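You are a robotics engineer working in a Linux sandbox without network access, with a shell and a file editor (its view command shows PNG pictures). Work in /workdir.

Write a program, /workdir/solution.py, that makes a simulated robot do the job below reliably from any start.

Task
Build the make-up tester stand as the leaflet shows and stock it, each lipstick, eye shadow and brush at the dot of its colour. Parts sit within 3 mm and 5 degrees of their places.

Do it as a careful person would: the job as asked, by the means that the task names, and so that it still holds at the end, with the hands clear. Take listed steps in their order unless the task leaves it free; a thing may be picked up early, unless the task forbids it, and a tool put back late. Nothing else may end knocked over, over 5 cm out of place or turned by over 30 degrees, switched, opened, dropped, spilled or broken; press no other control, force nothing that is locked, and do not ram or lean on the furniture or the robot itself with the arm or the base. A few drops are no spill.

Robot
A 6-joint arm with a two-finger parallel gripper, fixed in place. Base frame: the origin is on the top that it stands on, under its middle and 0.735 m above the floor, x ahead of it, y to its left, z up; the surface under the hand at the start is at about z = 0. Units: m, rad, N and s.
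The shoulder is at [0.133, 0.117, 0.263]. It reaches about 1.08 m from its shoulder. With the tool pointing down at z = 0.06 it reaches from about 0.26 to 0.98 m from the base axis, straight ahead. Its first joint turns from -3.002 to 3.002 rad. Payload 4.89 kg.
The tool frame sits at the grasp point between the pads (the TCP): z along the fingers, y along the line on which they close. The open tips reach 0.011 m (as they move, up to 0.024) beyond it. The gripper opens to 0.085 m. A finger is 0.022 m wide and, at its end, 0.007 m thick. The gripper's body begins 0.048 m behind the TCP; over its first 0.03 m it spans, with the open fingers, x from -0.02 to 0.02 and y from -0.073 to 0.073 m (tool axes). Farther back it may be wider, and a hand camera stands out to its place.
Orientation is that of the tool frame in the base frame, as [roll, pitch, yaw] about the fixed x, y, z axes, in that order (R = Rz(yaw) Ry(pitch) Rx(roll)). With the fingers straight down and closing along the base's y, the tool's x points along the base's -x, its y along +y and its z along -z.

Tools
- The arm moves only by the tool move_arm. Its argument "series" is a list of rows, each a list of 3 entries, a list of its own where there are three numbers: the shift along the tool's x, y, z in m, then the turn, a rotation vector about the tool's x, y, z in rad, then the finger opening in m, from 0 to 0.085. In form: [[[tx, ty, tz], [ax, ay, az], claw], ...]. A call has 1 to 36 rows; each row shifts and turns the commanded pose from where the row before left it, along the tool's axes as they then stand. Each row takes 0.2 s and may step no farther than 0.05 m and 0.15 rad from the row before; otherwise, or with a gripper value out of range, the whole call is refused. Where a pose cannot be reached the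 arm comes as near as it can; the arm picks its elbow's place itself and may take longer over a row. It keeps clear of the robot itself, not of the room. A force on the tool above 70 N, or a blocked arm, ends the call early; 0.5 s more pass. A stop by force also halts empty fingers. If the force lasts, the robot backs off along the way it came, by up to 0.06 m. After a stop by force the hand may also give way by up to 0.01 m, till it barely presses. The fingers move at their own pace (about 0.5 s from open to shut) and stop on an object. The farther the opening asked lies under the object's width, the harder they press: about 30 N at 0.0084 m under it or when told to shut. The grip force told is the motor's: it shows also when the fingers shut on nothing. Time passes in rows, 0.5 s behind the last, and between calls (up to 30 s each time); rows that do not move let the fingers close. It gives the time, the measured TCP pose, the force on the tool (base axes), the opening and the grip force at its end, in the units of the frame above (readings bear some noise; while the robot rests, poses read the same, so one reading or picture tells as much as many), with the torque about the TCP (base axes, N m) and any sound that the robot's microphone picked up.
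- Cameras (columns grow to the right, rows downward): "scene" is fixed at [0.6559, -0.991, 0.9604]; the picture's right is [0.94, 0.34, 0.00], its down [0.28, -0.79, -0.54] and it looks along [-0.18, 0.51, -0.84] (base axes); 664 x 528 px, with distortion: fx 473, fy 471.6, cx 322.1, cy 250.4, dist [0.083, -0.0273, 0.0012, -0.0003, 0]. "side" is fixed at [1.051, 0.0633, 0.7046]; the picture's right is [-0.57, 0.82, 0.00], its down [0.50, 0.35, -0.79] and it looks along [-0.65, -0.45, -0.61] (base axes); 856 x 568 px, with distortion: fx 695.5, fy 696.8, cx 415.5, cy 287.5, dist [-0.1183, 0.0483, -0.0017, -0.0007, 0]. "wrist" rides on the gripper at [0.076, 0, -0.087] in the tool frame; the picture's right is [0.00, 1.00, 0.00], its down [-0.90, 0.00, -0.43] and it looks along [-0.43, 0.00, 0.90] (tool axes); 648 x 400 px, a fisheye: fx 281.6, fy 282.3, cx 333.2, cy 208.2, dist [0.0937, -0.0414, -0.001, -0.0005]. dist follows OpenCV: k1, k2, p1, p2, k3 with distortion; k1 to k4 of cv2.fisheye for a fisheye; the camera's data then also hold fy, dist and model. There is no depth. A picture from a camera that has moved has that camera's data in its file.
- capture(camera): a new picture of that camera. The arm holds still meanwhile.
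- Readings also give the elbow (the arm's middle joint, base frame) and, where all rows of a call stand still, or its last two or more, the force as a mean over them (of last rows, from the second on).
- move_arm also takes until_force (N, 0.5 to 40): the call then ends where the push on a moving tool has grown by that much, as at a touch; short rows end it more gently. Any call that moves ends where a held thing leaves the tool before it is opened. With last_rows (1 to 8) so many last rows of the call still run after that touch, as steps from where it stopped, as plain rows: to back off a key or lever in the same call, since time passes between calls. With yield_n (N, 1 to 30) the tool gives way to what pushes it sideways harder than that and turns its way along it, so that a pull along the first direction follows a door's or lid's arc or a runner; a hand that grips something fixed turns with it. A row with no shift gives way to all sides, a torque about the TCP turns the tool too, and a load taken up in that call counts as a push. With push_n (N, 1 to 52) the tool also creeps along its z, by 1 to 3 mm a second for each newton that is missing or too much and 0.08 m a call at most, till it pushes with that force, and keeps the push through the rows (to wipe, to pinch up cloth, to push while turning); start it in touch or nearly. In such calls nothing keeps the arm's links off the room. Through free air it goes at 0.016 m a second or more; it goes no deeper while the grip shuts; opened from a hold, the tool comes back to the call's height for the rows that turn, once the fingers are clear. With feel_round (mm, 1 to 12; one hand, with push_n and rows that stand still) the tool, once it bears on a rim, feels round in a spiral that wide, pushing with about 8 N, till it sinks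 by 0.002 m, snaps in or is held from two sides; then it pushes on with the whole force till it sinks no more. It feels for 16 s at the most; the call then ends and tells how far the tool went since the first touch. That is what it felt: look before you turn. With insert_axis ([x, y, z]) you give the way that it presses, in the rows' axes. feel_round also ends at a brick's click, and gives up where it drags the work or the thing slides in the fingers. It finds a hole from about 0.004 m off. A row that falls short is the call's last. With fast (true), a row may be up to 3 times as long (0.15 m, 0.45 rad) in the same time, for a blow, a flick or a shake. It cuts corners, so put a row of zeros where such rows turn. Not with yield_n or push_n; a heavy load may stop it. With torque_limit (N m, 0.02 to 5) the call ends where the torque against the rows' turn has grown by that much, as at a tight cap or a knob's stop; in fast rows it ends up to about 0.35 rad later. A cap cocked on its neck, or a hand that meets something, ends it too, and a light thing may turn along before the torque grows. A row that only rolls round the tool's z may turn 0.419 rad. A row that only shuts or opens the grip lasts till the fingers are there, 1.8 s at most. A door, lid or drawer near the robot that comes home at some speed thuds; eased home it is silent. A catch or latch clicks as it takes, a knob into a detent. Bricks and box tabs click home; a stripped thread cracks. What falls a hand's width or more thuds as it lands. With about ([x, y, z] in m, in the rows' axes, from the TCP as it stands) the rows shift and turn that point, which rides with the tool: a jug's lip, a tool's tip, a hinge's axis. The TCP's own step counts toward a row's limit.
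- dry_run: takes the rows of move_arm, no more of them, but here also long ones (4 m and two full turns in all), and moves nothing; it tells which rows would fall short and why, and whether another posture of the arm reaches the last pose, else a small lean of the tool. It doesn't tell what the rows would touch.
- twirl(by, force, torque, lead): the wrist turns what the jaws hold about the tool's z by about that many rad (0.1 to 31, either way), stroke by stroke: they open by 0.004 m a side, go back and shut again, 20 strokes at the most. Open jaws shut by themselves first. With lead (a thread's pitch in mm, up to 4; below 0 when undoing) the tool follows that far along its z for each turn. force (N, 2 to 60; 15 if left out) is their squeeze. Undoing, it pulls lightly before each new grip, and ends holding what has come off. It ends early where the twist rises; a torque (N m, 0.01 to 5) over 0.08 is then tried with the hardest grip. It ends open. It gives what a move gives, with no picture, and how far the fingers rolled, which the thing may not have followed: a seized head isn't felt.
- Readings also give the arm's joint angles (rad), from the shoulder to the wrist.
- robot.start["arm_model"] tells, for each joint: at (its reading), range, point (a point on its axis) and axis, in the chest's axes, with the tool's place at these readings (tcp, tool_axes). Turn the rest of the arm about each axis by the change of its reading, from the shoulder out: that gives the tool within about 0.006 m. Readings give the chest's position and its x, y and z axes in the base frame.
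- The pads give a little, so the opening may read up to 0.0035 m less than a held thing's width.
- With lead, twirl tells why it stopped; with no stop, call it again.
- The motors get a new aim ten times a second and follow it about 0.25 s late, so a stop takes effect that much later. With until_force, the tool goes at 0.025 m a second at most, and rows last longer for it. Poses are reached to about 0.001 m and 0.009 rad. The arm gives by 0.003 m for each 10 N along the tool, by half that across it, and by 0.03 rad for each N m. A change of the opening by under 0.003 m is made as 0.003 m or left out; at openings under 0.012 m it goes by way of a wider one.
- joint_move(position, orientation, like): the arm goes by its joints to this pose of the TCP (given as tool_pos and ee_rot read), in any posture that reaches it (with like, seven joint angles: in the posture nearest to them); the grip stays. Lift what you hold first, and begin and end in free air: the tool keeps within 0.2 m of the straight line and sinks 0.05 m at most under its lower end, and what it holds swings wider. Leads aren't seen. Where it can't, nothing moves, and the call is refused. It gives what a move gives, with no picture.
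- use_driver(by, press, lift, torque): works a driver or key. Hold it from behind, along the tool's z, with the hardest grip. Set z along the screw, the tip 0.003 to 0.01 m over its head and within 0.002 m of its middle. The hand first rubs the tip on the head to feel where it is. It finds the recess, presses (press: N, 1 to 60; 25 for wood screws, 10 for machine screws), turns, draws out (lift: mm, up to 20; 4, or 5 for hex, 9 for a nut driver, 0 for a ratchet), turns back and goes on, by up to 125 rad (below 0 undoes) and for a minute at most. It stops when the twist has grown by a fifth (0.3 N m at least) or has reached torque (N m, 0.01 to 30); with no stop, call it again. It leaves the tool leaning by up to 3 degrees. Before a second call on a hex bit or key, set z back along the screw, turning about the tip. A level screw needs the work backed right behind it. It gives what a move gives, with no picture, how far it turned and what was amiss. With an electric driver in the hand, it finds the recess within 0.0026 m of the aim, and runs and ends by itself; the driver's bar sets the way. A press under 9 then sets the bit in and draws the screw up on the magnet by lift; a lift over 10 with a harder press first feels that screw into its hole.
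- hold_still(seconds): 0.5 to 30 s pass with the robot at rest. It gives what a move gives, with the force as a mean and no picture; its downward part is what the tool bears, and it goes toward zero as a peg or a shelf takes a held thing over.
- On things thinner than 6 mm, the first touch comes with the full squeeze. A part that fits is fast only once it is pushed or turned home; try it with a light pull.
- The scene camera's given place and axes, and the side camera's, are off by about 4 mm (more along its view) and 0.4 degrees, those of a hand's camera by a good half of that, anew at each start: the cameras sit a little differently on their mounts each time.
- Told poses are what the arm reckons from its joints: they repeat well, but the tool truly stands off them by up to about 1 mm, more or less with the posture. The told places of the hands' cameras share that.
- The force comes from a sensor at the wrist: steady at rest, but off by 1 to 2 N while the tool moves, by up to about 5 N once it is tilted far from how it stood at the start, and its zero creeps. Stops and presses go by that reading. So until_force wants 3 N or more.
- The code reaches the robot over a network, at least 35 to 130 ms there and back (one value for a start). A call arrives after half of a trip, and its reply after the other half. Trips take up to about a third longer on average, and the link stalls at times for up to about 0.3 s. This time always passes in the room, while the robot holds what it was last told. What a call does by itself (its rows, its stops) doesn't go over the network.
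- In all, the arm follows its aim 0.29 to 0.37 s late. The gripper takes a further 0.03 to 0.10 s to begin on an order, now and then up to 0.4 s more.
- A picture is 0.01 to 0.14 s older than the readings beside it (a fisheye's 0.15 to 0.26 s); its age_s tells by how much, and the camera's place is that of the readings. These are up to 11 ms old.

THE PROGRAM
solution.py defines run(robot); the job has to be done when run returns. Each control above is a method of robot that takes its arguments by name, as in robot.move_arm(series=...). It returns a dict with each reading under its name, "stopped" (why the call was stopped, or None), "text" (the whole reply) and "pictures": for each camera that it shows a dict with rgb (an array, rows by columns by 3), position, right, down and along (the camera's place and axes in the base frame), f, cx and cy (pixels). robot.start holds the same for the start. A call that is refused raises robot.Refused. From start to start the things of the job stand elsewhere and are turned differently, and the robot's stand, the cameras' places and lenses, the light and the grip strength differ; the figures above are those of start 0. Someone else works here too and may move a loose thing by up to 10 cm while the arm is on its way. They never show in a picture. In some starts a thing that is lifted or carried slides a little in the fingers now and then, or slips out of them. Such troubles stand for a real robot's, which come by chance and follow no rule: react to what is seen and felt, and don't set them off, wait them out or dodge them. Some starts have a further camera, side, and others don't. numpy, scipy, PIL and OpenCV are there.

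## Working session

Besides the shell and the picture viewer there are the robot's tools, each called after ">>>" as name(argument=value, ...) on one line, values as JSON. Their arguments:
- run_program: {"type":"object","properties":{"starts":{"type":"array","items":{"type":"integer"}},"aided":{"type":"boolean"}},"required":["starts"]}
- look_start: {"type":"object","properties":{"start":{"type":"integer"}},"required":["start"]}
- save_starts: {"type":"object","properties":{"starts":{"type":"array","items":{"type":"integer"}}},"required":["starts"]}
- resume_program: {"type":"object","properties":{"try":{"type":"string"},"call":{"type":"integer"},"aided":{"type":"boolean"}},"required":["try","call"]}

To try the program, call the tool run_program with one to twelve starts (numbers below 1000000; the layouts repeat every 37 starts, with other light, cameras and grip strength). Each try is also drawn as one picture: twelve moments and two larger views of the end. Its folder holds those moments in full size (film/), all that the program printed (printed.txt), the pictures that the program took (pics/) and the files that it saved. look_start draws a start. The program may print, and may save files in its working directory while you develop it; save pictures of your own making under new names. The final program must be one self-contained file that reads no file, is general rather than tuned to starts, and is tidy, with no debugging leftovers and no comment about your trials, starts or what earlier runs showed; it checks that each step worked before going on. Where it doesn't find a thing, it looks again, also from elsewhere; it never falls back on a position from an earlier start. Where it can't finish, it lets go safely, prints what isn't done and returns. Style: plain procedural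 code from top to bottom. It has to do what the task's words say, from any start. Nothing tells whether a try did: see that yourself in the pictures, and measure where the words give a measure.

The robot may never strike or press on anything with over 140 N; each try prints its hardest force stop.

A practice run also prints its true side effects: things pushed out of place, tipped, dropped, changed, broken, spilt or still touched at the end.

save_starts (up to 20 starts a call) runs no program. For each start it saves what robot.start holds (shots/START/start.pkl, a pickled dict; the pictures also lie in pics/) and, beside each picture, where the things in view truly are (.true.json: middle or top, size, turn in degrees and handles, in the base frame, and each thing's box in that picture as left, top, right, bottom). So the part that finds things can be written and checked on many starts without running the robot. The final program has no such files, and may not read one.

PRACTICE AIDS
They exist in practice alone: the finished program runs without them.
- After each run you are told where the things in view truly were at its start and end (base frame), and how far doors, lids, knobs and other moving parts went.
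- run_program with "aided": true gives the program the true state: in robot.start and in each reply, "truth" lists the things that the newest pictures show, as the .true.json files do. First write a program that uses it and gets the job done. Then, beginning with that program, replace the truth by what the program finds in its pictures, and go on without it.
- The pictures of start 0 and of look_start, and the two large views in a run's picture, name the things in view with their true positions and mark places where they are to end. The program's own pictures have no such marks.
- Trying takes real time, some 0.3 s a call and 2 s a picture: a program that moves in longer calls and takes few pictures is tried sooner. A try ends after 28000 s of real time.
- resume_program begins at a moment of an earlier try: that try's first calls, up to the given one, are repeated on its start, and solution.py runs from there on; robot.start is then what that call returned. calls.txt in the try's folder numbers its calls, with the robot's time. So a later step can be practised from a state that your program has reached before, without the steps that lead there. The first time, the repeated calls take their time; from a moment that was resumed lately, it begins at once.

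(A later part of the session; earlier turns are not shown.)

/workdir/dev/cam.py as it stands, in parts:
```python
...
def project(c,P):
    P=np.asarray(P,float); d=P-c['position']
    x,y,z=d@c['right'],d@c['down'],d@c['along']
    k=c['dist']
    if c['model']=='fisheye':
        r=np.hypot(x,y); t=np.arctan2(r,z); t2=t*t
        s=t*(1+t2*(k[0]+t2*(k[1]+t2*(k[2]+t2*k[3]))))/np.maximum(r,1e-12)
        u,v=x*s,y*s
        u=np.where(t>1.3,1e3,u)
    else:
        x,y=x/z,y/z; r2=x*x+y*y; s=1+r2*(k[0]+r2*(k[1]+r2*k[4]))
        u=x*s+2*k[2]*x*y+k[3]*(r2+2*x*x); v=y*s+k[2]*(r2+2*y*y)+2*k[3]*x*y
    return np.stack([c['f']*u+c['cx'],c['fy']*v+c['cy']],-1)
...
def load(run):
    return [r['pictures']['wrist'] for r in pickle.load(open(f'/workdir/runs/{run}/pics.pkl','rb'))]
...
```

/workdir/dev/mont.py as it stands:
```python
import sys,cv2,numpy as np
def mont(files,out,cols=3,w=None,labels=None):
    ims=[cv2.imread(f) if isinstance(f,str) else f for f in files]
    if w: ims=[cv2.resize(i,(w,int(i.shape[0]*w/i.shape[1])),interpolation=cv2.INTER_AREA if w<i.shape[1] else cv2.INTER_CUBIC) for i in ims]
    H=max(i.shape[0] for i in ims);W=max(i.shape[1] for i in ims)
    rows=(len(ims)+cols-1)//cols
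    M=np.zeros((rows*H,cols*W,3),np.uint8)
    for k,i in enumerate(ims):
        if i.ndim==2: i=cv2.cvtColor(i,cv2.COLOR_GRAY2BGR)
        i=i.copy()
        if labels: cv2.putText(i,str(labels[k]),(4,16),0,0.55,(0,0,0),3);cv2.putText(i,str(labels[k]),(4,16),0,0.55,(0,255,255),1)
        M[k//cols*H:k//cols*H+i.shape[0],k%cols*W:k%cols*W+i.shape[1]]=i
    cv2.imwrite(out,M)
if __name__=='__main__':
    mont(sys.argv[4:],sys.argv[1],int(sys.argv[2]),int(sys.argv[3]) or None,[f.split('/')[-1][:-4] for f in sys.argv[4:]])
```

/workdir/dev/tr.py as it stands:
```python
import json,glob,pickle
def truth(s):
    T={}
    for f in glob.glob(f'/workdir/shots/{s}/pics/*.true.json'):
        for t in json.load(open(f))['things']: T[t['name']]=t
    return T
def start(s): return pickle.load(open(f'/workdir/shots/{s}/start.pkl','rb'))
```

View /workdir/v/a.png

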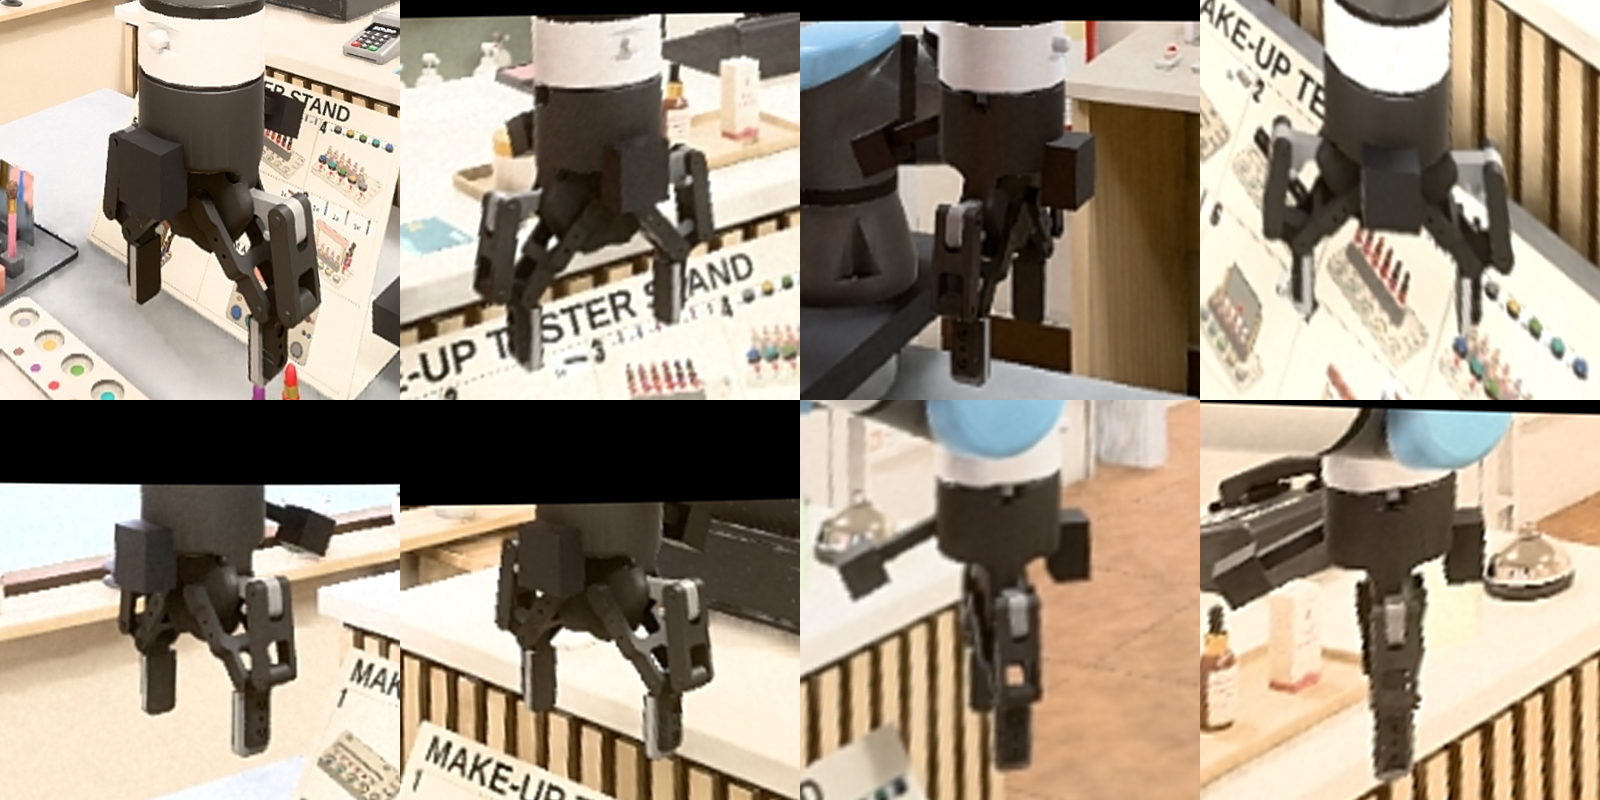

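```bash
mkdir -p /workdir/src; cd /workdir; cat > src/a_head.py <<'E'
"""Build the make-up tester stand and stock it.

The steps follow the leaflet: riser, lipsticks, eye shadows, posts, mirror, header, brushes.
Every part is found in the hand camera's pictures, looked at again just before it is gripped,
measured in the fingers, felt into its seat and then looked at once more.

Lengths are in metres, except in the tables of shapes, which are in millimetres.
A pose is a 4 x 4 matrix in the robot's base frame. A part's origin is the middle of its foot.
"""
from types import SimpleNamespace

import cv2
import numpy as np
from scipy.optimize import least_squares, linear_sum_assignment
from scipy.spatial.transform import Rotation

MM = 0.001
X, Y, Z = np.eye(3)


# ------------------------------------------------------------------ geometry

def turn(vector):
    return Rotation.from_rotvec(vector).as_matrix()


def turn_of(matrix):
    return Rotation.from_matrix(matrix).as_rotvec()


def pose_of(position=(0, 0, 0), axes=np.eye(3)):
    pose = np.eye(4)
    pose[:3, :3] = axes
    pose[:3, 3] = position
    return pose


def upright(x, y, z, yaw=0.0):
    return pose_of((x, y, z), turn(Z * yaw))


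def shifted(pose, shift):
    return pose_of(pose[:3, 3] + shift, pose[:3, :3])


def inverse(pose):
    return pose_of(-pose[:3, 3] @ pose[:3, :3], pose[:3, :3].T)


def carried(pose, points):
    return np.asarray(points) @ pose[:3, :3].T + pose[:3, 3]


def yaw_of(pose):
    return np.arctan2(pose[1, 0], pose[0, 0])


def length(vectors):
    return np.linalg.norm(vectors, axis=-1)


def unit(vectors):
    return vectors / np.maximum(length(vectors), 1e-12)[..., None]


def wrapped(angle, period=2 * np.pi):
    return (angle + period / 2) % period - period / 2


def angle_between(a, b):
    return np.arccos(np.clip(unit(a) @ unit(b), -1, 1))


def circle(count):
    """Unit vectors all round the z axis."""
    angles = (np.arange(count) + 0.5) * 2 * np.pi / count
    return np.stack([np.cos(angles), np.sin(angles), 0 * angles], 1)

E
cat > src/b_shapes.py <<'E'

# ------------------------------------------------------------------ shapes
# A block is [middle x, y, z, half size x, y, z, radius of its upright edges].
# An edge point is [place, direction, normal of one face, normal of the other face].

def block(x, y, z, radius=0.0):
    """A block from its spans in millimetres; a single number stands for a span about zero."""
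    spans = np.array([(-s / 2, s / 2) if np.isscalar(s) else sorted(s) for s in (x, y, z)], float)
    return np.r_[spans.mean(1), np.ptp(spans, axis=1) / 2, radius] * MM


def rod(width, z):
    return block(width, width, z, width / 2)


def line_edge(a, b, face, other, step=3.0):
    a, b = np.array(a, float), np.array(b, float)
    count = max(2, int(length(b - a) / step))
    share = (np.arange(count)[:, None] + 0.75) / (count + 0.5)
    return np.hstack([(a + share * (b - a)) * MM, np.tile(np.r_[unit(b - a), face, other], (count, 1))])


def ring_edge(x, y, z, radius, face=Z, outward=False, count=20):
    out = circle(count)
    faces = np.tile(face, (count, 1)) * 1.0
    return np.hstack([(out * radius + (x, y, z)) * MM, np.cross(Z, out), faces, out if outward else faces])


def rim_edge(corners, z, step=3.0):
    """The outline of a figure on a face that looks up."""
    pairs = zip(corners, corners[1:] + corners[:1])
    return np.vstack([line_edge((*a, z), (*b, z), Z, Z, step) for a, b in pairs])


def rectangle(x, y, long, wide):
    return [(x + i * long / 2, y + j * wide / 2) for i, j in ((-1, -1), (1, -1), (1, 1), (-1, 1))]


def box_edges(long, wide, high, step=4.0):
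    half, middle, edges = np.array([long, wide, high]) / 2, Z * high / 2, []
    for along, first, second in ((X, Y, Z), (Y, Z, X), (Z, X, Y)):
        reach = along * (half - 1.0)
        for i in (-1, 1):
            for j in (-1, 1):
                at = middle + (i * first + j * second) * half
                edges.append(line_edge(at - reach, at + reach, i * first, j * second,
                                       min(step, length(reach) / 4)))
    return np.vstack(edges)


def block_points(blocks, step):
    """Points all over the faces of some blocks."""
    points = []
    for b in blocks:
        axes = [np.linspace(-h, h, int(np.ceil(2 * h / step)) + 1) for h in b[3:6]]
        grid = np.stack(np.meshgrid(*axes, indexing="ij"), -1).reshape(-1, 3)
        grid = grid[(np.abs(grid) > b[3:6] - 1e-9).any(1)]
        core = np.clip(grid[:, :2], b[6] - b[3:5], b[3:5] - b[6])
        over = grid[:, :2] - core
        grid[:, :2] = core + over * np.minimum(1, b[6] / np.maximum(length(over), 1e-9))[:, None]
        points.append(grid + b[:3])
    return np.vstack(points)


def block_distance(points, blocks):
    """Signed distance of each point from the nearest of some blocks."""
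    nearest = np.full(points.shape[:-1], np.inf)
    for b in blocks:
        q = np.abs(points - b[:3]) - b[3:6] + (b[6], b[6], 0)
        across = np.hypot(*np.maximum(q[..., :2], 0).T).T + np.minimum(q[..., :2].max(-1), 0) - b[6]
        outside = np.hypot(np.maximum(across, 0), np.maximum(q[..., 2], 0))
        nearest = np.minimum(nearest, outside + np.minimum(np.maximum(across, q[..., 2]), 0))
    return nearest


def blocks_hide(points, eye, blocks, grow):
    """Which points lie behind some blocks as seen from the eye."""
    hidden = np.zeros(len(points), bool)
    way = eye - points
    way[np.abs(way) < 1e-9] = 1e-9
    for b in blocks:
        half = b[3:6] + grow
        low, high = (b[:3] - half - points) / way, (b[:3] + half - points) / way
        enter, leave = np.minimum(low, high), np.maximum(low, high)
        if b[6] >= min(b[3], b[4]) - 1e-9:
            off, flat = points[:, :2] - b[:2], (way[:, :2] ** 2).sum(1)
            near = -(off * way[:, :2]).sum(1) / flat
            chord = np.sqrt(np.maximum(near ** 2 - ((off ** 2).sum(1) - half[0] ** 2) / flat, 0))
            enter[:, :2], leave[:, :2] = (near - chord)[:, None], (near + chord)[:, None]
        hidden |= np.maximum(enter.max(1), 0) < np.minimum(leave.min(1), 1)
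    return hidden


# The base, seen from its front: x to the right, y to the back.
BASE_TOP = 22.5
WELL_FLOOR = 16.5
ROW_X = -22.0
RISER_HOLES = [-82.5 + 33 * i for i in range(6)]
WELLS = [(-102.0 + 51 * i, -56.0) for i in range(5)]
LIPSTICK_DOTS = [(ROW_X + x, -19.0) for x in RISER_HOLES]
POST_HOLES = [(ROW_X - 82, 63.0), (ROW_X + 82, 63.0)]
BRUSH_HOLES = [(110.0, -10.0), (110.0, 26.0), (110.0, 62.0)]
BRUSH_DOTS = [(125.5, y) for _, y in BRUSH_HOLES]


def base_shape():
    edges = [ring_edge(x, y, BASE_TOP, 6.0) for x, y in LIPSTICK_DOTS]
    edges += [ring_edge(x, y, WELL_FLOOR, 7.8) for x, y in WELLS[:4]]
    edges += [ring_edge(x, y, BASE_TOP, 4.9) for x, y in BRUSH_DOTS]
    edges += [ring_edge(x, y, BASE_TOP, 5.6) for x, y in BRUSH_HOLES]
    edges += [rim_edge(rectangle(x, y, 18.4, 14.4), BASE_TOP, 2.0) for x, y in POST_HOLES]
    return SimpleNamespace(blocks=[block(270, 164, (0, BASE_TOP), 10)], edges=np.vstack(edges), profile=[])


def riser_shape():
    edges = [ring_edge(x, 0, 28, 9.6, count=24) for x in RISER_HOLES] + [box_edges(200, 30, 28)]
    return SimpleNamespace(blocks=[block(200, 30, (0, 28))], edges=np.vstack(edges), profile=[])


def lipstick_shape():
    edges = [ring_edge(0, 0, 0, 8.8, -Z, True), ring_edge(0, 0, 38, 8.7, Z, True),
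             ring_edge(0, 0, 38, 7.4, 0 * Z, True), ring_edge(0, 0, 52, 7.3, Z, True),
             ring_edge(0, 0, 52, 6.0, 0 * Z, True)]
    profile = [[(1, 8.8), (37, 8.8)], [(39, 7.3), (51, 7.3)], [(53, 6), (62, 6), (67, 4.9), (70.5, 2.9), (72, 0.5)]]
    return SimpleNamespace(blocks=[rod(17.6, (0, 38)), rod(14.6, (38, 52)), rod(12, (52, 68)), rod(7, (68, 72))],
                           edges=np.vstack(edges), profile=profile)


def shadow_shape():
    edges = [ring_edge(0, 0, 0, 18, -Z, True, 36), ring_edge(0, 0, 17.5, 18, Z, True, 48),
             ring_edge(0, 0, 18, 15, count=48)]
    return SimpleNamespace(blocks=[rod(36, (0, 18))], edges=np.vstack(edges), profile=[[(1, 18), (17, 18)]])


def post_shape():
    side = [(9, -7), (9, -2.8), (4, -2.8), (4, 2.8), (9, 2.8), (9, 7)]
    section = side + [(-x, -y) for x, y in side]
    edges = [rim_edge(section, 134, 1.5)]
    edges += [line_edge((9 * i, 7 * j, 2), (9 * i, 7 * j, 132), X * i, Y * j) for i in (-1, 1) for j in (-1, 1)]
    edges += [line_edge((-8, 7 * j, 0), (8, 7 * j, 0), -Z, Y * j, 2.0) for j in (-1, 1)]
    return SimpleNamespace(blocks=[block(18, 14, (0, 134))], edges=np.vstack(edges), profile=[])


def mirror_shape():
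    return SimpleNamespace(blocks=[block(154, 3, (0, 102))], edges=box_edges(154, 3, 102), profile=[])


def header_shape():
    return SimpleNamespace(blocks=[block(198, 22, (0, 32))], edges=box_edges(198, 22, 32), profile=[])


def brush_shape(ferrule, head, tall):
    bulge = 100 + 0.58 * (tall - 100)
    crown = [(bulge + (tall - bulge) * np.sin(a), head / 2 * np.cos(a)) for a in (0.5, 1.0, 1.45)]
    profile = [[(1, 5.2), (79, 5.2)], [(81, 5.2), (99, ferrule / 2)],
               [(101, ferrule / 2), ((100 + bulge) / 2, 0.42 * head), (bulge, head / 2)] + crown]
    edges = [ring_edge(0, 0, 0, 5.2, -Z, True, 16), ring_edge(0, 0, 80, 5.2, 0 * Z, True, 16),
             ring_edge(0, 0, 100, ferrule / 2, 0 * Z, True, 16)]
    blocks = [rod(10.4, (0, 84)), rod(ferrule, (84, 102)), rod(0.75 * head, (102, tall)), rod(head, (109, tall - 6))]
    return SimpleNamespace(blocks=blocks, edges=np.vstack(edges), profile=profile)


def tip_reach(gap):
    """How far the finger tips stand out beyond the TCP at this opening."""
    return 0.011 + np.sqrt(0.0575 ** 2 - (gap / 2 - 0.0055) ** 2) - 0.044


def hand_blocks(gap):
    """The hand in the tool frame. The two pads come first."""
    side, tip = gap / 2 / MM, tip_reach(gap) / MM
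    knuckle = 64 + 0.25 * side
    blocks = [block(22, (s * side, s * (side + 7.5)), (tip - 37.5, tip)) for s in (-1, 1)]
    for s in (-1, 1):
        blocks += [block(15, (s * (side + 5), s * (side + 13)), (tip - 38, tip - 16)),
                   block(27, (s * (side + 1), s * (side + 31)), (tip - 56, tip - 37)),
                   block(38, (s * (0.5 * side + 6), s * (0.5 * (side + 31 + knuckle))), (tip - 72, tip - 50))]
    return blocks + [block(40, 2 * knuckle, (-98, -58)), block(40, 56, (-60, -48)), rod(78, (-242, -86)),
                     block((36, 98), 30, (-127, -84)), block((-60, -36), 38, (-127, -80))]

E
cat > src/d_camera.py <<'E'

# ------------------------------------------------------------------ pictures

def make_view(picture, mount=None, hand=None, gap=0.085):
    """A picture with its camera. The mount is the hand camera's measured offset from its told place."""
    told = pose_of(picture["position"], np.array([picture["right"], picture["down"], picture["along"]]).T)
    image = cv2.GaussianBlur(np.asarray(picture["rgb"], np.float32), (0, 0), 0.6)
    return SimpleNamespace(image=image, told=told, pose=told if mount is None else told @ mount,
                           focal=np.array([picture["f"], picture.get("fy", picture["f"])]),
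                           middle=np.array([picture["cx"], picture["cy"]]),
                           dist=np.array(picture.get("dist", np.zeros(5)), float),
                           fisheye=picture.get("model") == "fisheye", hand=hand, gap=gap)


def project(view, points):
    """Pixels of points; those outside the lens's field come out far off the picture."""
    x, y, z = np.moveaxis((points - view.pose[:3, 3]) @ view.pose[:3, :3], -1, 0)
    k, radius = view.dist, np.maximum(np.hypot(x, y), 1e-12)
    angle = np.arctan2(radius, z)
    if view.fisheye:
        a = angle ** 2
        scale = angle * (1 + a * (k[0] + a * (k[1] + a * (k[2] + a * k[3])))) / radius
        flat = np.stack([x * scale, y * scale], -1)
    else:
        x, y = x / np.maximum(z, 1e-6), y / np.maximum(z, 1e-6)
        a = np.minimum(x * x + y * y, 4)
        scale = 1 + a * (k[0] + a * (k[1] + a * k[4]))
        flat = np.stack([x * scale + 2 * k[2] * x * y + k[3] * (a + 2 * x * x),
                         y * scale + 2 * k[3] * x * y + k[2] * (a + 2 * y * y)], -1)
    return np.where(angle[..., None] < (1.04 if view.fisheye else 0.8), flat * view.focal + view.middle, -1000.0)


def rays(view, pixels):
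    lens = np.array([[view.focal[0], 0, view.middle[0]], [0, view.focal[1], view.middle[1]], [0, 0, 1]])
    undo = cv2.fisheye.undistortPoints if view.fisheye else cv2.undistortPoints
    flat = undo(np.array(pixels, float).reshape(-1, 1, 2), lens, view.dist).reshape(-1, 2)
    return unit(np.c_[flat, np.ones(len(flat))] @ view.pose[:3, :3].T)


def sample(image, pixels):
    flat = pixels.reshape(-1, 2).astype(np.float32)
    padded = np.vstack([flat, np.zeros((1024 - len(flat) % 1024, 2), np.float32)]).reshape(-1, 1024, 2)
    values = cv2.remap(image, padded, None, cv2.INTER_LINEAR, borderMode=cv2.BORDER_REPLICATE)
    return values.reshape((-1,) + image.shape[2:])[:len(flat)].reshape(pixels.shape[:-1] + image.shape[2:])


def in_picture(view, pixels, border=3):
    high, wide = view.image.shape[:2]
    return ((pixels > border) & (pixels < (wide - 1 - border, high - 1 - border))).all(-1)


def in_sight(view, points, screens):
    """Which points the view shows, with the hand and the screens (pairs of pose and blocks) in the way."""
    seen = in_picture(view, project(view, points))
    eye = view.pose[:3, 3]
    if view.hand is not None:
        screens = list(screens) + [(view.hand, hand_blocks(view.gap)[:-3])]
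    for pose, blocks in screens:
        back = inverse(pose)
        seen &= ~blocks_hide(carried(back, points), carried(back, eye), blocks, 0.0008)
    return seen


# ------------------------------------------------------------------ fitting a shape to the edges in pictures

def outline(shape, eye):
    """The shape's edge points and their directions that face an eye given in its own frame."""
    places, ways = shape.edges[:, :3], shape.edges[:, 3:6]
    sight = unit(eye - places)
    facing = np.maximum((sight * shape.edges[:, 6:9]).sum(1), (sight * shape.edges[:, 9:]).sum(1)) > 0.06
    places, ways = [places[facing]], [ways[facing]]
    distance, bearing = np.hypot(eye[0], eye[1]), np.arctan2(eye[1], eye[0])
    for stretch in shape.profile:
        for (z0, r0), (z1, r1) in zip(stretch, stretch[1:]):
            count = max(1, int(np.hypot(z1 - z0, r1 - r0) / 1.5))
            share = (np.arange(count) + 0.5) / count
            z, r = (z0 + share * (z1 - z0)) * MM, (r0 + share * (r1 - r0)) * MM
            graze = (r + (r1 - r0) / (z1 - z0) * (eye[2] - z)) / max(distance, 1e-6)
            z, r, graze = (v[np.abs(graze) < 0.98] for v in (z, r, graze))
            for side in (-1, 1):
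                a = bearing + side * np.arccos(graze)
                places.append(np.stack([r * np.cos(a), r * np.sin(a), z], 1))
                normal = np.stack([np.cos(a), np.sin(a), 0 * a - (r1 - r0) / (z1 - z0)], 1)
                ways.append(unit(np.cross(normal, eye - places[-1])))
    places, ways = np.vstack(places), np.vstack(ways)
    free = ~blocks_hide(places + unit(eye - places) * 0.002, eye, getattr(shape, "solid", shape.blocks), -0.0012)
    return places[free], ways[free]


def edge_strength(view, shape, pose, screens, reach):
    """For each edge point in sight: its place, its pixel, its normal, and the contrast along that normal."""
    places, ways = outline(shape, carried(inverse(pose), view.pose[:3, 3]))
    seen = in_sight(view, carried(pose, places), screens)
    places, ways = places[seen], ways[seen]
    pixels = project(view, carried(pose, places))
    along = unit(project(view, carried(pose, places + ways * 1e-4)) - pixels)
    normals = along[:, ::-1] * (1, -1)
    steps = np.arange(-2 * reach - 3, 2 * reach + 4) / 2
    across = pixels[:, None] + steps[:, None] * normals[:, None]
    colours = sum(sample(view.image, across + s * along[:, None]) for s in (-0.8, 0, 0.8)) / 3
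    colours = 16 * np.sqrt(colours + 8)
    contrast = length(colours[:, 3:] - colours[:, :-3])
    contrast = (contrast[:, 1:] + contrast[:, :-1]) / 2
    return places, pixels, normals, contrast, steps[2:-2]


def match_edges(view, shape, pose, screens, reach):
    """The picture's edge that lies next to each edge point of the shape, with a weight."""
    places, pixels, normals, contrast, steps = edge_strength(view, shape, pose, screens, reach)
    left, middle, right = contrast[:, :-2], contrast[:, 1:-1], contrast[:, 2:]
    merit = np.minimum(middle, 40 + 0.2 * middle) * np.exp(-0.5 * (steps[1:-1] / (0.7 * reach)) ** 2)
    best = (merit * (middle >= left) * (middle > right)).argmax(1)[:, None]
    left, middle, right = (np.take_along_axis(v, best, 1)[:, 0] for v in (left, middle, right))
    offset = steps[1:-1][best[:, 0]] + 0.25 * (right - left) / np.maximum(2 * middle - left - right, 1e-6)
    weights = np.clip((middle - 4) / 16, 0, 1) * (middle >= left) * (middle > right)
    return SimpleNamespace(view=view, places=places, normals=normals, weights=weights,
                           pixels=pixels + normals * np.clip(offset, -reach, reach)[:, None])


def edge_errors(match, pose):
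    return ((project(match.view, carried(pose, match.places)) - match.pixels) * match.normals).sum(1)


def nudged(pose, change, axes, pivot):
    """A pose after a shift and a turn, both in the given axes, the turn about a point of the part."""
    spin, centre = turn(axes @ change[3:]), carried(pose, pivot)
    return pose_of(centre + spin @ (pose[:3, 3] - centre) + axes @ change[:3], spin @ pose[:3, :3])


def fit_shape(views, shape, guess, freedom, screens=(), axes=np.eye(3), pivot=np.zeros(3), reaches=(6, 4, 3, 2, 2)):
    """The pose near a guess at which a shape's edges lie on those of the pictures.

    The freedom says how far the pose may be off in each of its six ways. The result holds the pose,
    the share of the edge points that found their edge, their number, and the doubt left in each way.
    """
    freedom, change = np.array(freedom, float), np.zeros(6)
    for reach in reaches:
        matches = [match_edges(v, shape, nudged(guess, change * freedom, axes, pivot), screens, reach) for v in views]
        weights = np.concatenate([m.weights for m in matches])
        if len(weights) < 8:
            return SimpleNamespace(pose=guess, share=0.0, count=0, doubt=freedom)

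        def errors(c):
            pose = nudged(guess, c * freedom, axes, pivot)
            return np.concatenate([edge_errors(m, pose) for m in matches])

        slopes = np.stack([(errors(change + 1e-3 * e) - errors(change)) / 1e-3 for e in np.eye(6)], 1)
        for _ in range(4):
            error = errors(change)
            trust = weights / (1 + (error / (0.22 * reach)) ** 2) ** 2
            stiffness = slopes.T @ (slopes * trust[:, None]) + np.eye(6)
            change = change - np.linalg.solve(stiffness, slopes.T @ (trust * error) + change)
    found = (np.abs(errors(change)) < 0.8) * np.minimum(1, 2 * weights)
    return SimpleNamespace(pose=nudged(guess, change * freedom, axes, pivot), share=found.mean(), count=found.sum(),
                           doubt=np.sqrt(np.diag(np.linalg.inv(stiffness))) * freedom)

E
cat > dev/dbg.py <<'E'
import json, glob, os, sys, pickle
import numpy as np, cv2
sys.path.insert(0,'/workdir/dev')
from mont import mont
from tr import truth, start
def lib(*parts):
    src=''.join(open(f).read() for f in sorted(glob.glob('/workdir/src/*.py')) if not parts or os.path.basename(f)[0] in parts)
    g={'__name__':'lib'}; exec(compile(src,'/workdir/dev/_lib.py','exec'),g); open('/workdir/dev/_lib.py','w').write(src); return g
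def draw(L,view,items,scale=2,crop=None,hand=False,screens=()):
    im=cv2.resize(np.clip(view.image[...,::-1],0,255).astype(np.uint8),None,fx=scale,fy=scale,interpolation=cv2.INTER_CUBIC)
    allp=[]
    for shape,pose in items:
        m=L['match_edges'](view,shape,pose,screens,2); e=L['edge_errors'](m,pose)
        px=L['project'](view,L['carried'](pose,m.places)); allp.append(px)
        for p,ee,w in zip(px,e,m.weights):
            cv2.circle(im,tuple(np.round(((p+.5)*scale-.5)*8).astype(int)),8,(0,255,0) if abs(ee)<0.8 and w>0.3 else (0,0,255),-1,cv2.LINE_AA,3)
    if hand:
        pts=L['block_points'](L['hand_blocks'](view.gap)[:-3],0.003)
        for p in L['project'](view,L['carried'](view.hand,pts)):
            if p[0]>0: im[min(max(int(p[1]*scale),0),im.shape[0]-1),min(int(p[0]*scale),im.shape[1]-1)]=(255,255,0)
    if crop:
        P=np.vstack(allp); c=(P.min(0)+P.max(0))/2 if len(P) else view.middle
        w,h=crop; x=int(np.clip(c[0]*scale-w/2,0,im.shape[1]-w)); y=int(np.clip(c[1]*scale-h/2,0,im.shape[0]-h)); im=im[y:y+h,x:x+w]
    return im
E
cat > dev/t1.py <<'E'
from dbg import *
L=lib('a','b','d'); globals().update(L)
x=pickle.load(open('/workdir/dev/x0.pkl','rb')); mount=pose_of(x[:3],turn(x[3:]))
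R=pickle.load(open('/workdir/runs/004_start0/pics.pkl','rb'))
def tp(r): return pose_of(r['tool_pos'],Rotation.from_euler('xyz',r['ee_rot']).as_matrix())
V=[make_view(r['pictures']['wrist'],mount,tp(r['pose'])) for r in R]
Rt=upright(0.354,-0.797,0.004,np.radians(88))
F=[0.01,0.01,0.003,0.002,0.002,0.1]; FT=[0.01,0.01,0.003,0.02,0.02,0.1]
ims=[]
def go(name,shape,g,ks,F,show,sc=3):
    f=fit_shape([V[k] for k in ks],shape,g,F)
    print(name,np.round(f.pose[:3,3]*1000,2),np.round(np.degrees(turn_of(f.pose[:3,:3])),2),round(f.share,2),round(f.count),np.round(f.doubt*1000,2))
    for k in ks:
        h=fit_shape([V[k]],shape,f.pose,[0.01,0.01,1e-5,1e-4,1e-4,0.1]); print('   ',k,np.round((h.pose-f.pose)[:3,3]*1000,2),round(h.share,2))
    ims.append(draw(L,V[show],[(shape,f.pose)],sc,(640,440),hand=True))
go('base',base_shape(),upright(0.409,-0.456,0,np.radians(91)),range(5),F,4,2)
go('riser',riser_shape(),upright(0.499,-0.805,0.004,np.radians(86)),[13,14,15],F,13,2)
go('header',header_shape(),Rt@upright(0.018,-0.055,0,np.radians(-5.5)),[13,14,15,17],F,13,2)
go('post',post_shape(),Rt@upright(-0.055,0,0),[15,16,17,19,21],FT,19)
go('mirror',mirror_shape(),Rt@upright(0,0.06,0),[16,17,19,20,21],FT,20,2)
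go('bronzer',brush_shape(13,25,134),Rt@upright(0.05,0,0),[15,16,19,21],FT,19,4)
go('blush',brush_shape(12,18,125),Rt@upright(0.1,0,0),[15,16,19,21],FT,19,4)
go('lip',lipstick_shape(),upright(0.332,-0.241,0.004),[0,4,5],F,5,4)
go('shadow',shadow_shape(),upright(0.429,-0.26,0.004),[0,4,7],F,4,6)
mont(ims,'/workdir/v/a.png',3)
E
cd dev; time python3 t1.py
```

```text
base [ 4.0896e+02 -4.5682e+02 -3.3000e-01] [-4.000e-02 -0.000e+00  9.097e+01] 0.94 1223 [0.05 0.04 0.09 1.04 1.6  0.5 ]
    0 [ 0.16  0.1  -0.  ] 0.93
    1 [-0.01  0.07 -0.  ] 0.96
    2 [0.11 0.04 0.  ] 1.0
    3 [ 0.05 -0.11 -0.  ] 0.96
    4 [-0.34 -0.12  0.  ] 0.99
riser [ 498.09 -805.7     2.53] [-1.000e-02  6.000e-02  8.635e+01] 0.63 527 [0.08 0.08 0.15 1.63 1.87 1.02]
    13 [ 1.07 -0.04 -0.  ] 0.61
    14 [-0.04  0.09 -0.  ] 0.83
    15 [-0.1  0.2 -0. ] 0.55
header [ 409.21 -781.16    4.49] [-3.000e-02  1.000e-02  8.225e+01] 0.62 431 [0.1  0.17 0.12 1.5  1.94 1.41]
    13 [ 0.24 -0.07  0.  ] 0.7
    14 [ 0.   -0.03  0.  ] 0.64
    15 [-0.39 -0.36  0.  ] 0.59
    17 [0.07 0.99 0.  ] 0.58
post [ 352.01 -853.14    4.48] [-0.51  0.34 87.74] 0.6 468 [0.22 0.21 0.17 1.98 1.86 7.09]
    15 [ 0.47 -0.19 -0.  ] 0.77
    16 [-0.19 -1.09  0.  ] 0.8
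    17 [ 0.12 -0.89 -0.  ] 0.79
    19 [0.03 0.64 0.  ] 0.58
    21 [ 0.51 -0.56 -0.  ] 0.59
mirror [ 296.88 -795.2     4.09] [-0.86 -1.32 87.72] 0.62 516 [0.15 0.16 0.12 2.23 1.7  1.07]
    16 [-0.43 -0.13 -0.  ] 0.58
    17 [ 0.23  0.1  -0.  ] 0.66
    19 [-0.27 -0.16  0.  ] 0.6
    20 [0.31 0.02 0.  ] 0.7
    21 [ 0.59  0.63 -0.  ] 0.72
bronzer [ 356.79 -746.36    4.39] [ 0.38 -0.73 88.01] 0.56 362 [ 0.2   0.24  0.31  3.12  2.59 99.95]
    15 [-0.4  -0.01 -0.  ] 0.56
    16 [ 0.17 -0.46  0.  ] 0.56
    19 [ 1.21  0.9  -0.  ] 0.58
    21 [-0.17  0.1  -0.  ] 0.52
blush [ 358.37 -696.52    6.22] [ 0.76 -0.92 88.  ] 0.49 285 [ 0.23  0.31  0.38  4.46  2.9  99.9 ]
    15 [-3.25  1.77  0.  ] 0.64
    16 [-0.11  0.18 -0.  ] 0.39
    19 [ 0.08  0.4  -0.  ] 0.7
    21 [ 0.66 -0.09 -0.  ] 0.62
lip [ 332.06 -242.05    4.21] [ 0.01 -0.    0.  ] 0.62 270 [  0.14   0.29   0.27   1.92   1.82 100.  ]
    0 [ 0.27  0.38 -0.  ] 0.69
    4 [ 0.4  -0.07 -0.  ] 0.6
    5 [-0.13  0.05 -0.  ] 0.65
shadow [ 429.07 -261.6     3.53] [ 0. -0.  0.] 0.74 293 [  0.1    0.27   0.25   1.94   1.97 100.  ]
    0 [ 0.12  0.31 -0.  ] 0.77
    4 [ 0.03 -0.22 -0.  ] 0.79
    7 [-0.13  0.07 -0.  ] 0.73
real	0m2.337s
user	0m2.068s
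sys	0m0.328s
```

View /workdir/v/a.png

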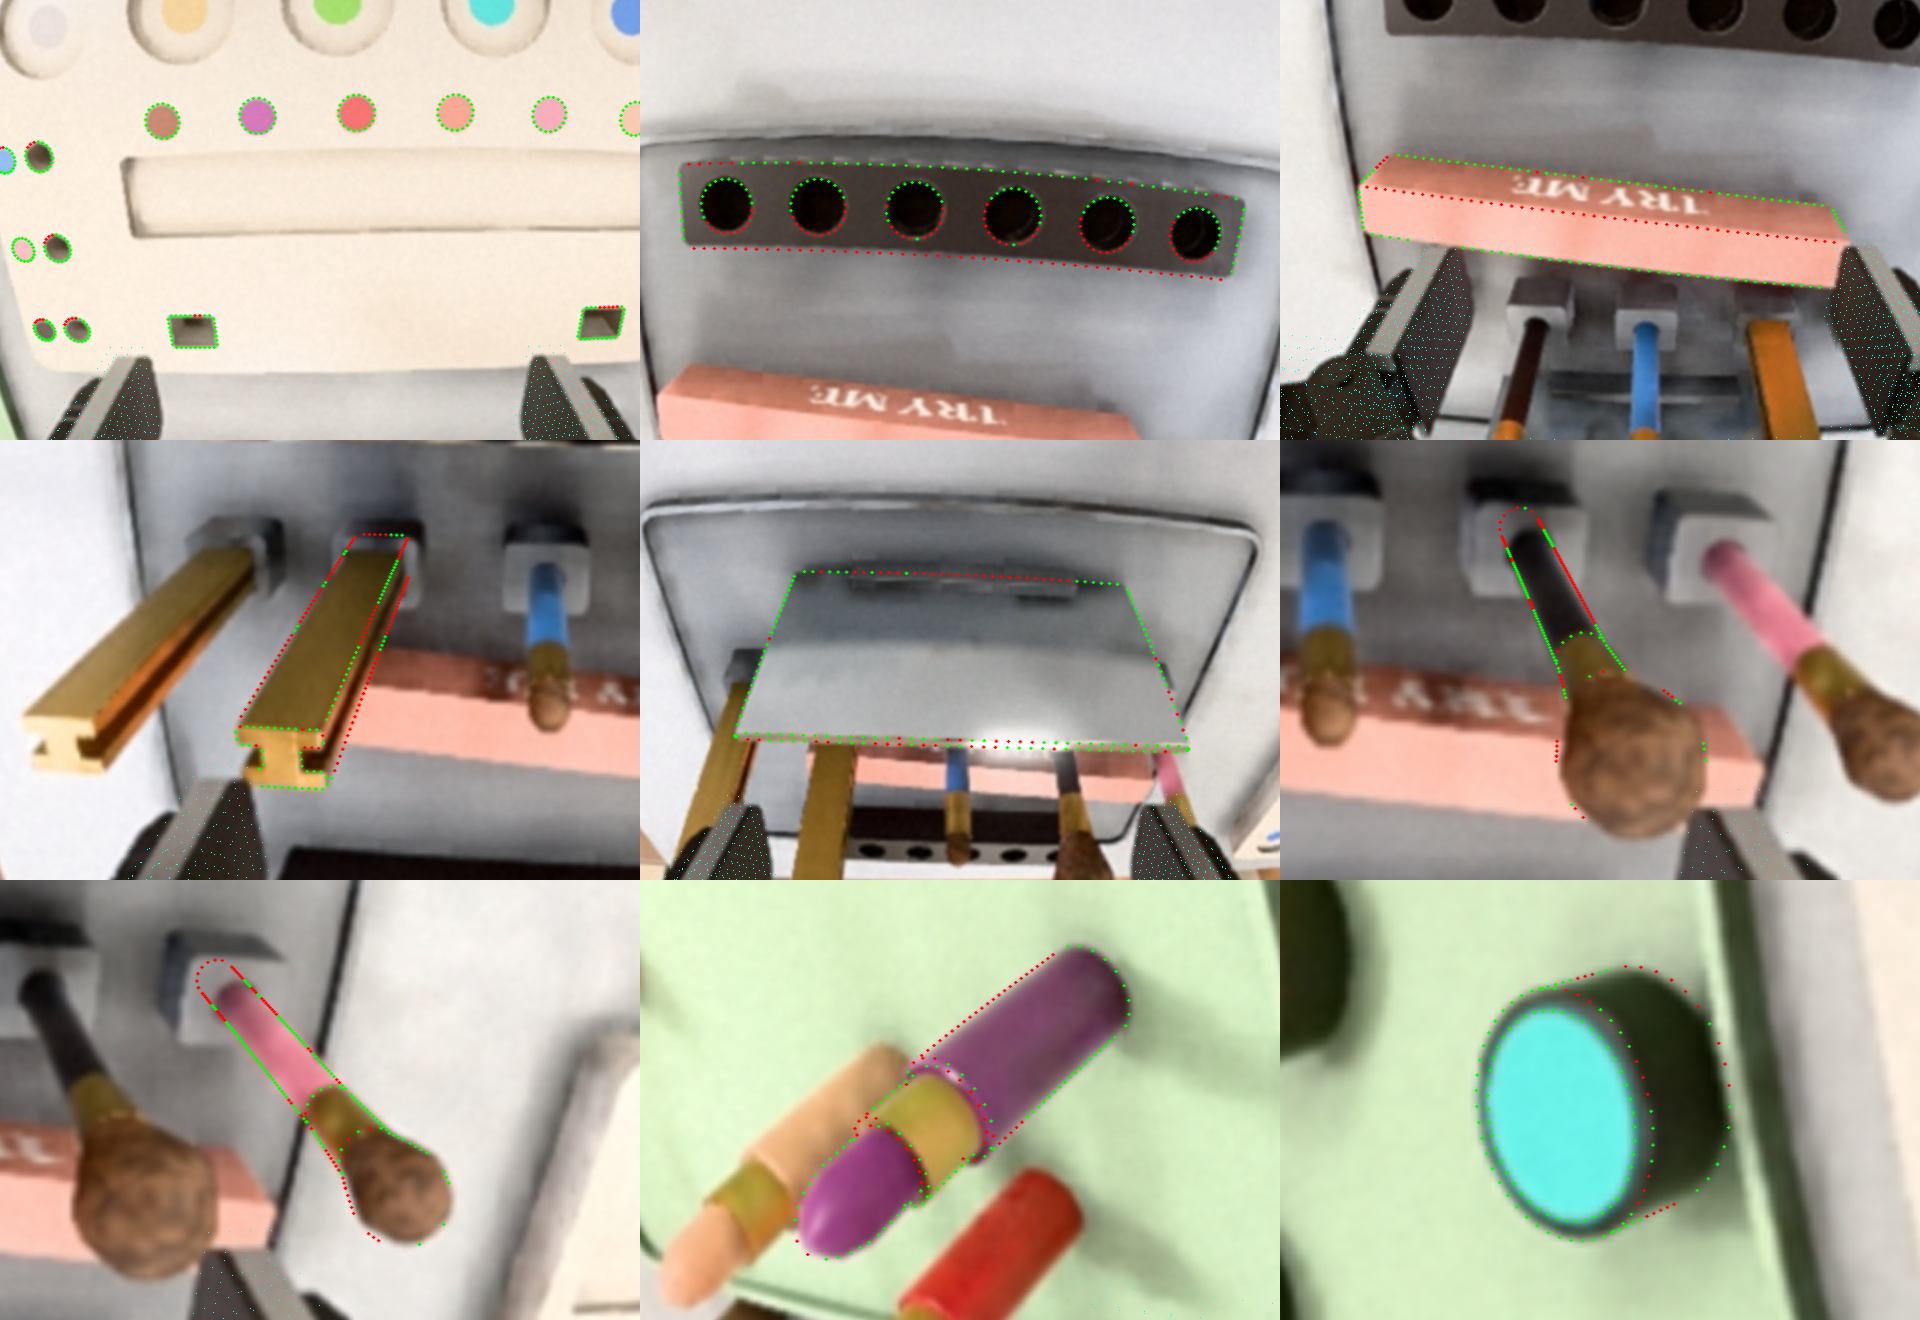

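```bash
cd /workdir; cat > src/e_arm.py <<'E'

# ------------------------------------------------------------------ the arm

SHOULDER = np.array([0.06, 0.0, 0.263])
UPPER_ARM, FOREARM, SIDE_STEP, WRIST_STEP, HAND_LENGTH = 0.425, 0.392, 0.134, 0.1, 0.242
JOINT_LOW = np.array([-2.85, -1.5, 0.22, -1.0, 0.35, -2.9])
JOINT_HIGH = np.array([2.85, 1.8, 2.7, 4.6, 2.8, 2.9])
OPEN = 0.085


def joints_at(pose):
    """The six joint angles that put the tool at a pose with the elbow up, or None if it is out of reach."""
    wrist = pose[:3, 3] - HAND_LENGTH * pose[:3, 2] - SHOULDER
    span = np.hypot(wrist[0], wrist[1])
    if span < SIDE_STEP + 0.05:
        return None
    swing = np.arctan2(wrist[1], wrist[0]) - np.arcsin(SIDE_STEP / span)
    local = turn(-Z * swing)
    (ax, _, az), (wx, _, wz), (ahead, _, up) = local @ pose[:3, 0], local @ pose[:3, 2], local @ wrist
    pitch, lean = np.arctan2(-wx, -wz), np.arcsin(np.clip(local[1] @ pose[:3, 2], -1, 1))
    ahead, up = ahead - WRIST_STEP * np.cos(pitch), up + WRIST_STEP * np.sin(pitch)
    bend = (ahead ** 2 + up ** 2 - UPPER_ARM ** 2 - FOREARM ** 2) / (2 * UPPER_ARM * FOREARM)
    if abs(bend) > 1:
        return None
    elbow = np.arccos(bend)
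    lift = np.arctan2(ahead, up) - np.arctan2(FOREARM * np.sin(elbow), UPPER_ARM + FOREARM * bend)
    zero = np.array([-np.cos(pitch), 0, np.sin(pitch)])
    roll = np.arctan2(local @ pose[:3, 0] @ np.cross(local @ pose[:3, 2], zero), ax * zero[0] + az * zero[2])
    joints = np.array([swing, lift, elbow, lift + elbow - pitch, np.pi / 2 - lean, roll])
    return joints if (joints > JOINT_LOW).all() and (joints < JOINT_HIGH).all() else None


def arm_at(joints):
    """The tool's pose at these joint angles, and the points of shoulder, elbow, forearm's end and wrist."""
    swing, lift, elbow, flex, lean, roll = joints
    plane, pitch = turn(Z * swing), lift + elbow - flex
    upper = UPPER_ARM * np.array([np.sin(lift), 0, np.cos(lift)])
    lower = upper + FOREARM * np.array([np.sin(lift + elbow), 0, np.cos(lift + elbow)])
    axes = turn(Y * pitch) @ turn(X * (np.pi / 2 - lean)) @ np.diag([-1.0, 1, -1]) @ turn(Z * roll)
    wrist = lower + SIDE_STEP * Y + WRIST_STEP * turn(Y * pitch)[:, 0]
    points = np.array([SIDE_STEP * Y, upper + SIDE_STEP * Y, upper, lower, lower + SIDE_STEP * Y, wrist])
    pose = pose_of(SHOULDER + plane @ (wrist + HAND_LENGTH * axes[:, 2]), plane @ axes)
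    return pose, SHOULDER + points @ plane.T


def hand_pose(reading):
    return pose_of(reading["tool_pos"], Rotation.from_euler("xyz", reading["ee_rot"]).as_matrix())


def between(a, b, share):
    spin = turn(share * turn_of(b[:3, :3] @ a[:3, :3].T))
    return pose_of(a[:3, 3] + share * (b[:3, 3] - a[:3, 3]), spin @ a[:3, :3])


def apart(a, b):
    """Distance and angle between two poses."""
    return length(a[:3, 3] - b[:3, 3]), length(turn_of(a[:3, :3].T @ b[:3, :3]))


def note_reading(job, reading):
    job.reading, job.hand = reading, hand_pose(reading)


def move(job, poses, gap=None, step=0.04, rest=0, **options):
    """Lead the tool in straight lines through some poses; returns why it stopped early, or None."""
    job.gap = job.gap if gap is None else float(np.clip(gap, 0, OPEN))
    stations = [job.aim]
    for pose in poses:
        distance, angle = apart(stations[-1], pose)
        count, first = max(1, int(np.ceil(distance / step - 1e-6)), int(np.ceil(angle / 0.13))), stations[-1]
        stations += [between(first, pose, (i + 1) / count) for i in range(count)]
    stations += stations[-1:] * rest
    steps = [inverse(a) @ b for a, b in zip(stations, stations[1:])]
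    rows = [[np.round(s[:3, 3], 7).tolist(), np.round(turn_of(s[:3, :3]), 7).tolist(), job.gap] for s in steps]
    for first in range(0, len(rows), 36):
        note_reading(job, job.robot.move_arm(series=rows[first:first + 36], **options))
        if job.reading["stopped"]:
            job.aim = job.hand
            return job.reading["stopped"]
    job.aim = stations[-1]
    return None


def hold_still(job, seconds=0.5):
    note_reading(job, job.robot.hold_still(seconds=seconds))
    return np.array(job.reading["wrist_force"])


def snapshot(job):
    picture = job.robot.capture(camera="wrist")["pictures"]["wrist"]
    return make_view(picture, job.mount, job.hand, job.reading["finger_gap"])

E
cat > dev/t2.py <<'E'
from dbg import *
L=lib('a','b','d','e'); globals().update(L)
R=pickle.load(open('/workdir/runs/004_start0/pics.pkl','rb'))
for r in R[::2]:
    p=hand_pose(r['pose']); q=joints_at(p); j=np.delete(r['pose']['joint angles'],2)
    if q is None: print(None,j); continue
    print(np.round(q-j,3),np.round(apart(arm_at(q)[0],p),6))
E
cd dev; python3 t2.py
```

```text
[-0.001  0.     0.001  0.001 -0.002 -0.001] [0. 0.]
[-0.    -0.     0.001  0.002 -0.002 -0.001] [0. 0.]
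[ 0.    -0.     0.    -0.001  0.001 -0.   ] [0. 0.]
[-0.001 -0.001  0.    -0.001 -0.001  0.   ] [0. 0.]
[-0.     0.    -0.001 -0.     0.    -0.   ] [0. 0.]
[-0.    -0.001 -0.     0.001  0.    -0.001] [0. 0.]
[-0.    -0.    -0.    -0.003 -0.001  0.002] [0. 0.]
None [-1.169  1.435  0.068  1.363  1.897  2.   ]
[ 0.001 -0.002  0.005  0.003  0.001 -0.   ] [0. 0.]
None [-1.417  1.354  0.059  1.419  1.574  0.155]
[ 0.001 -0.001  0.001  0.003  0.     0.001] [0. 0.]
```

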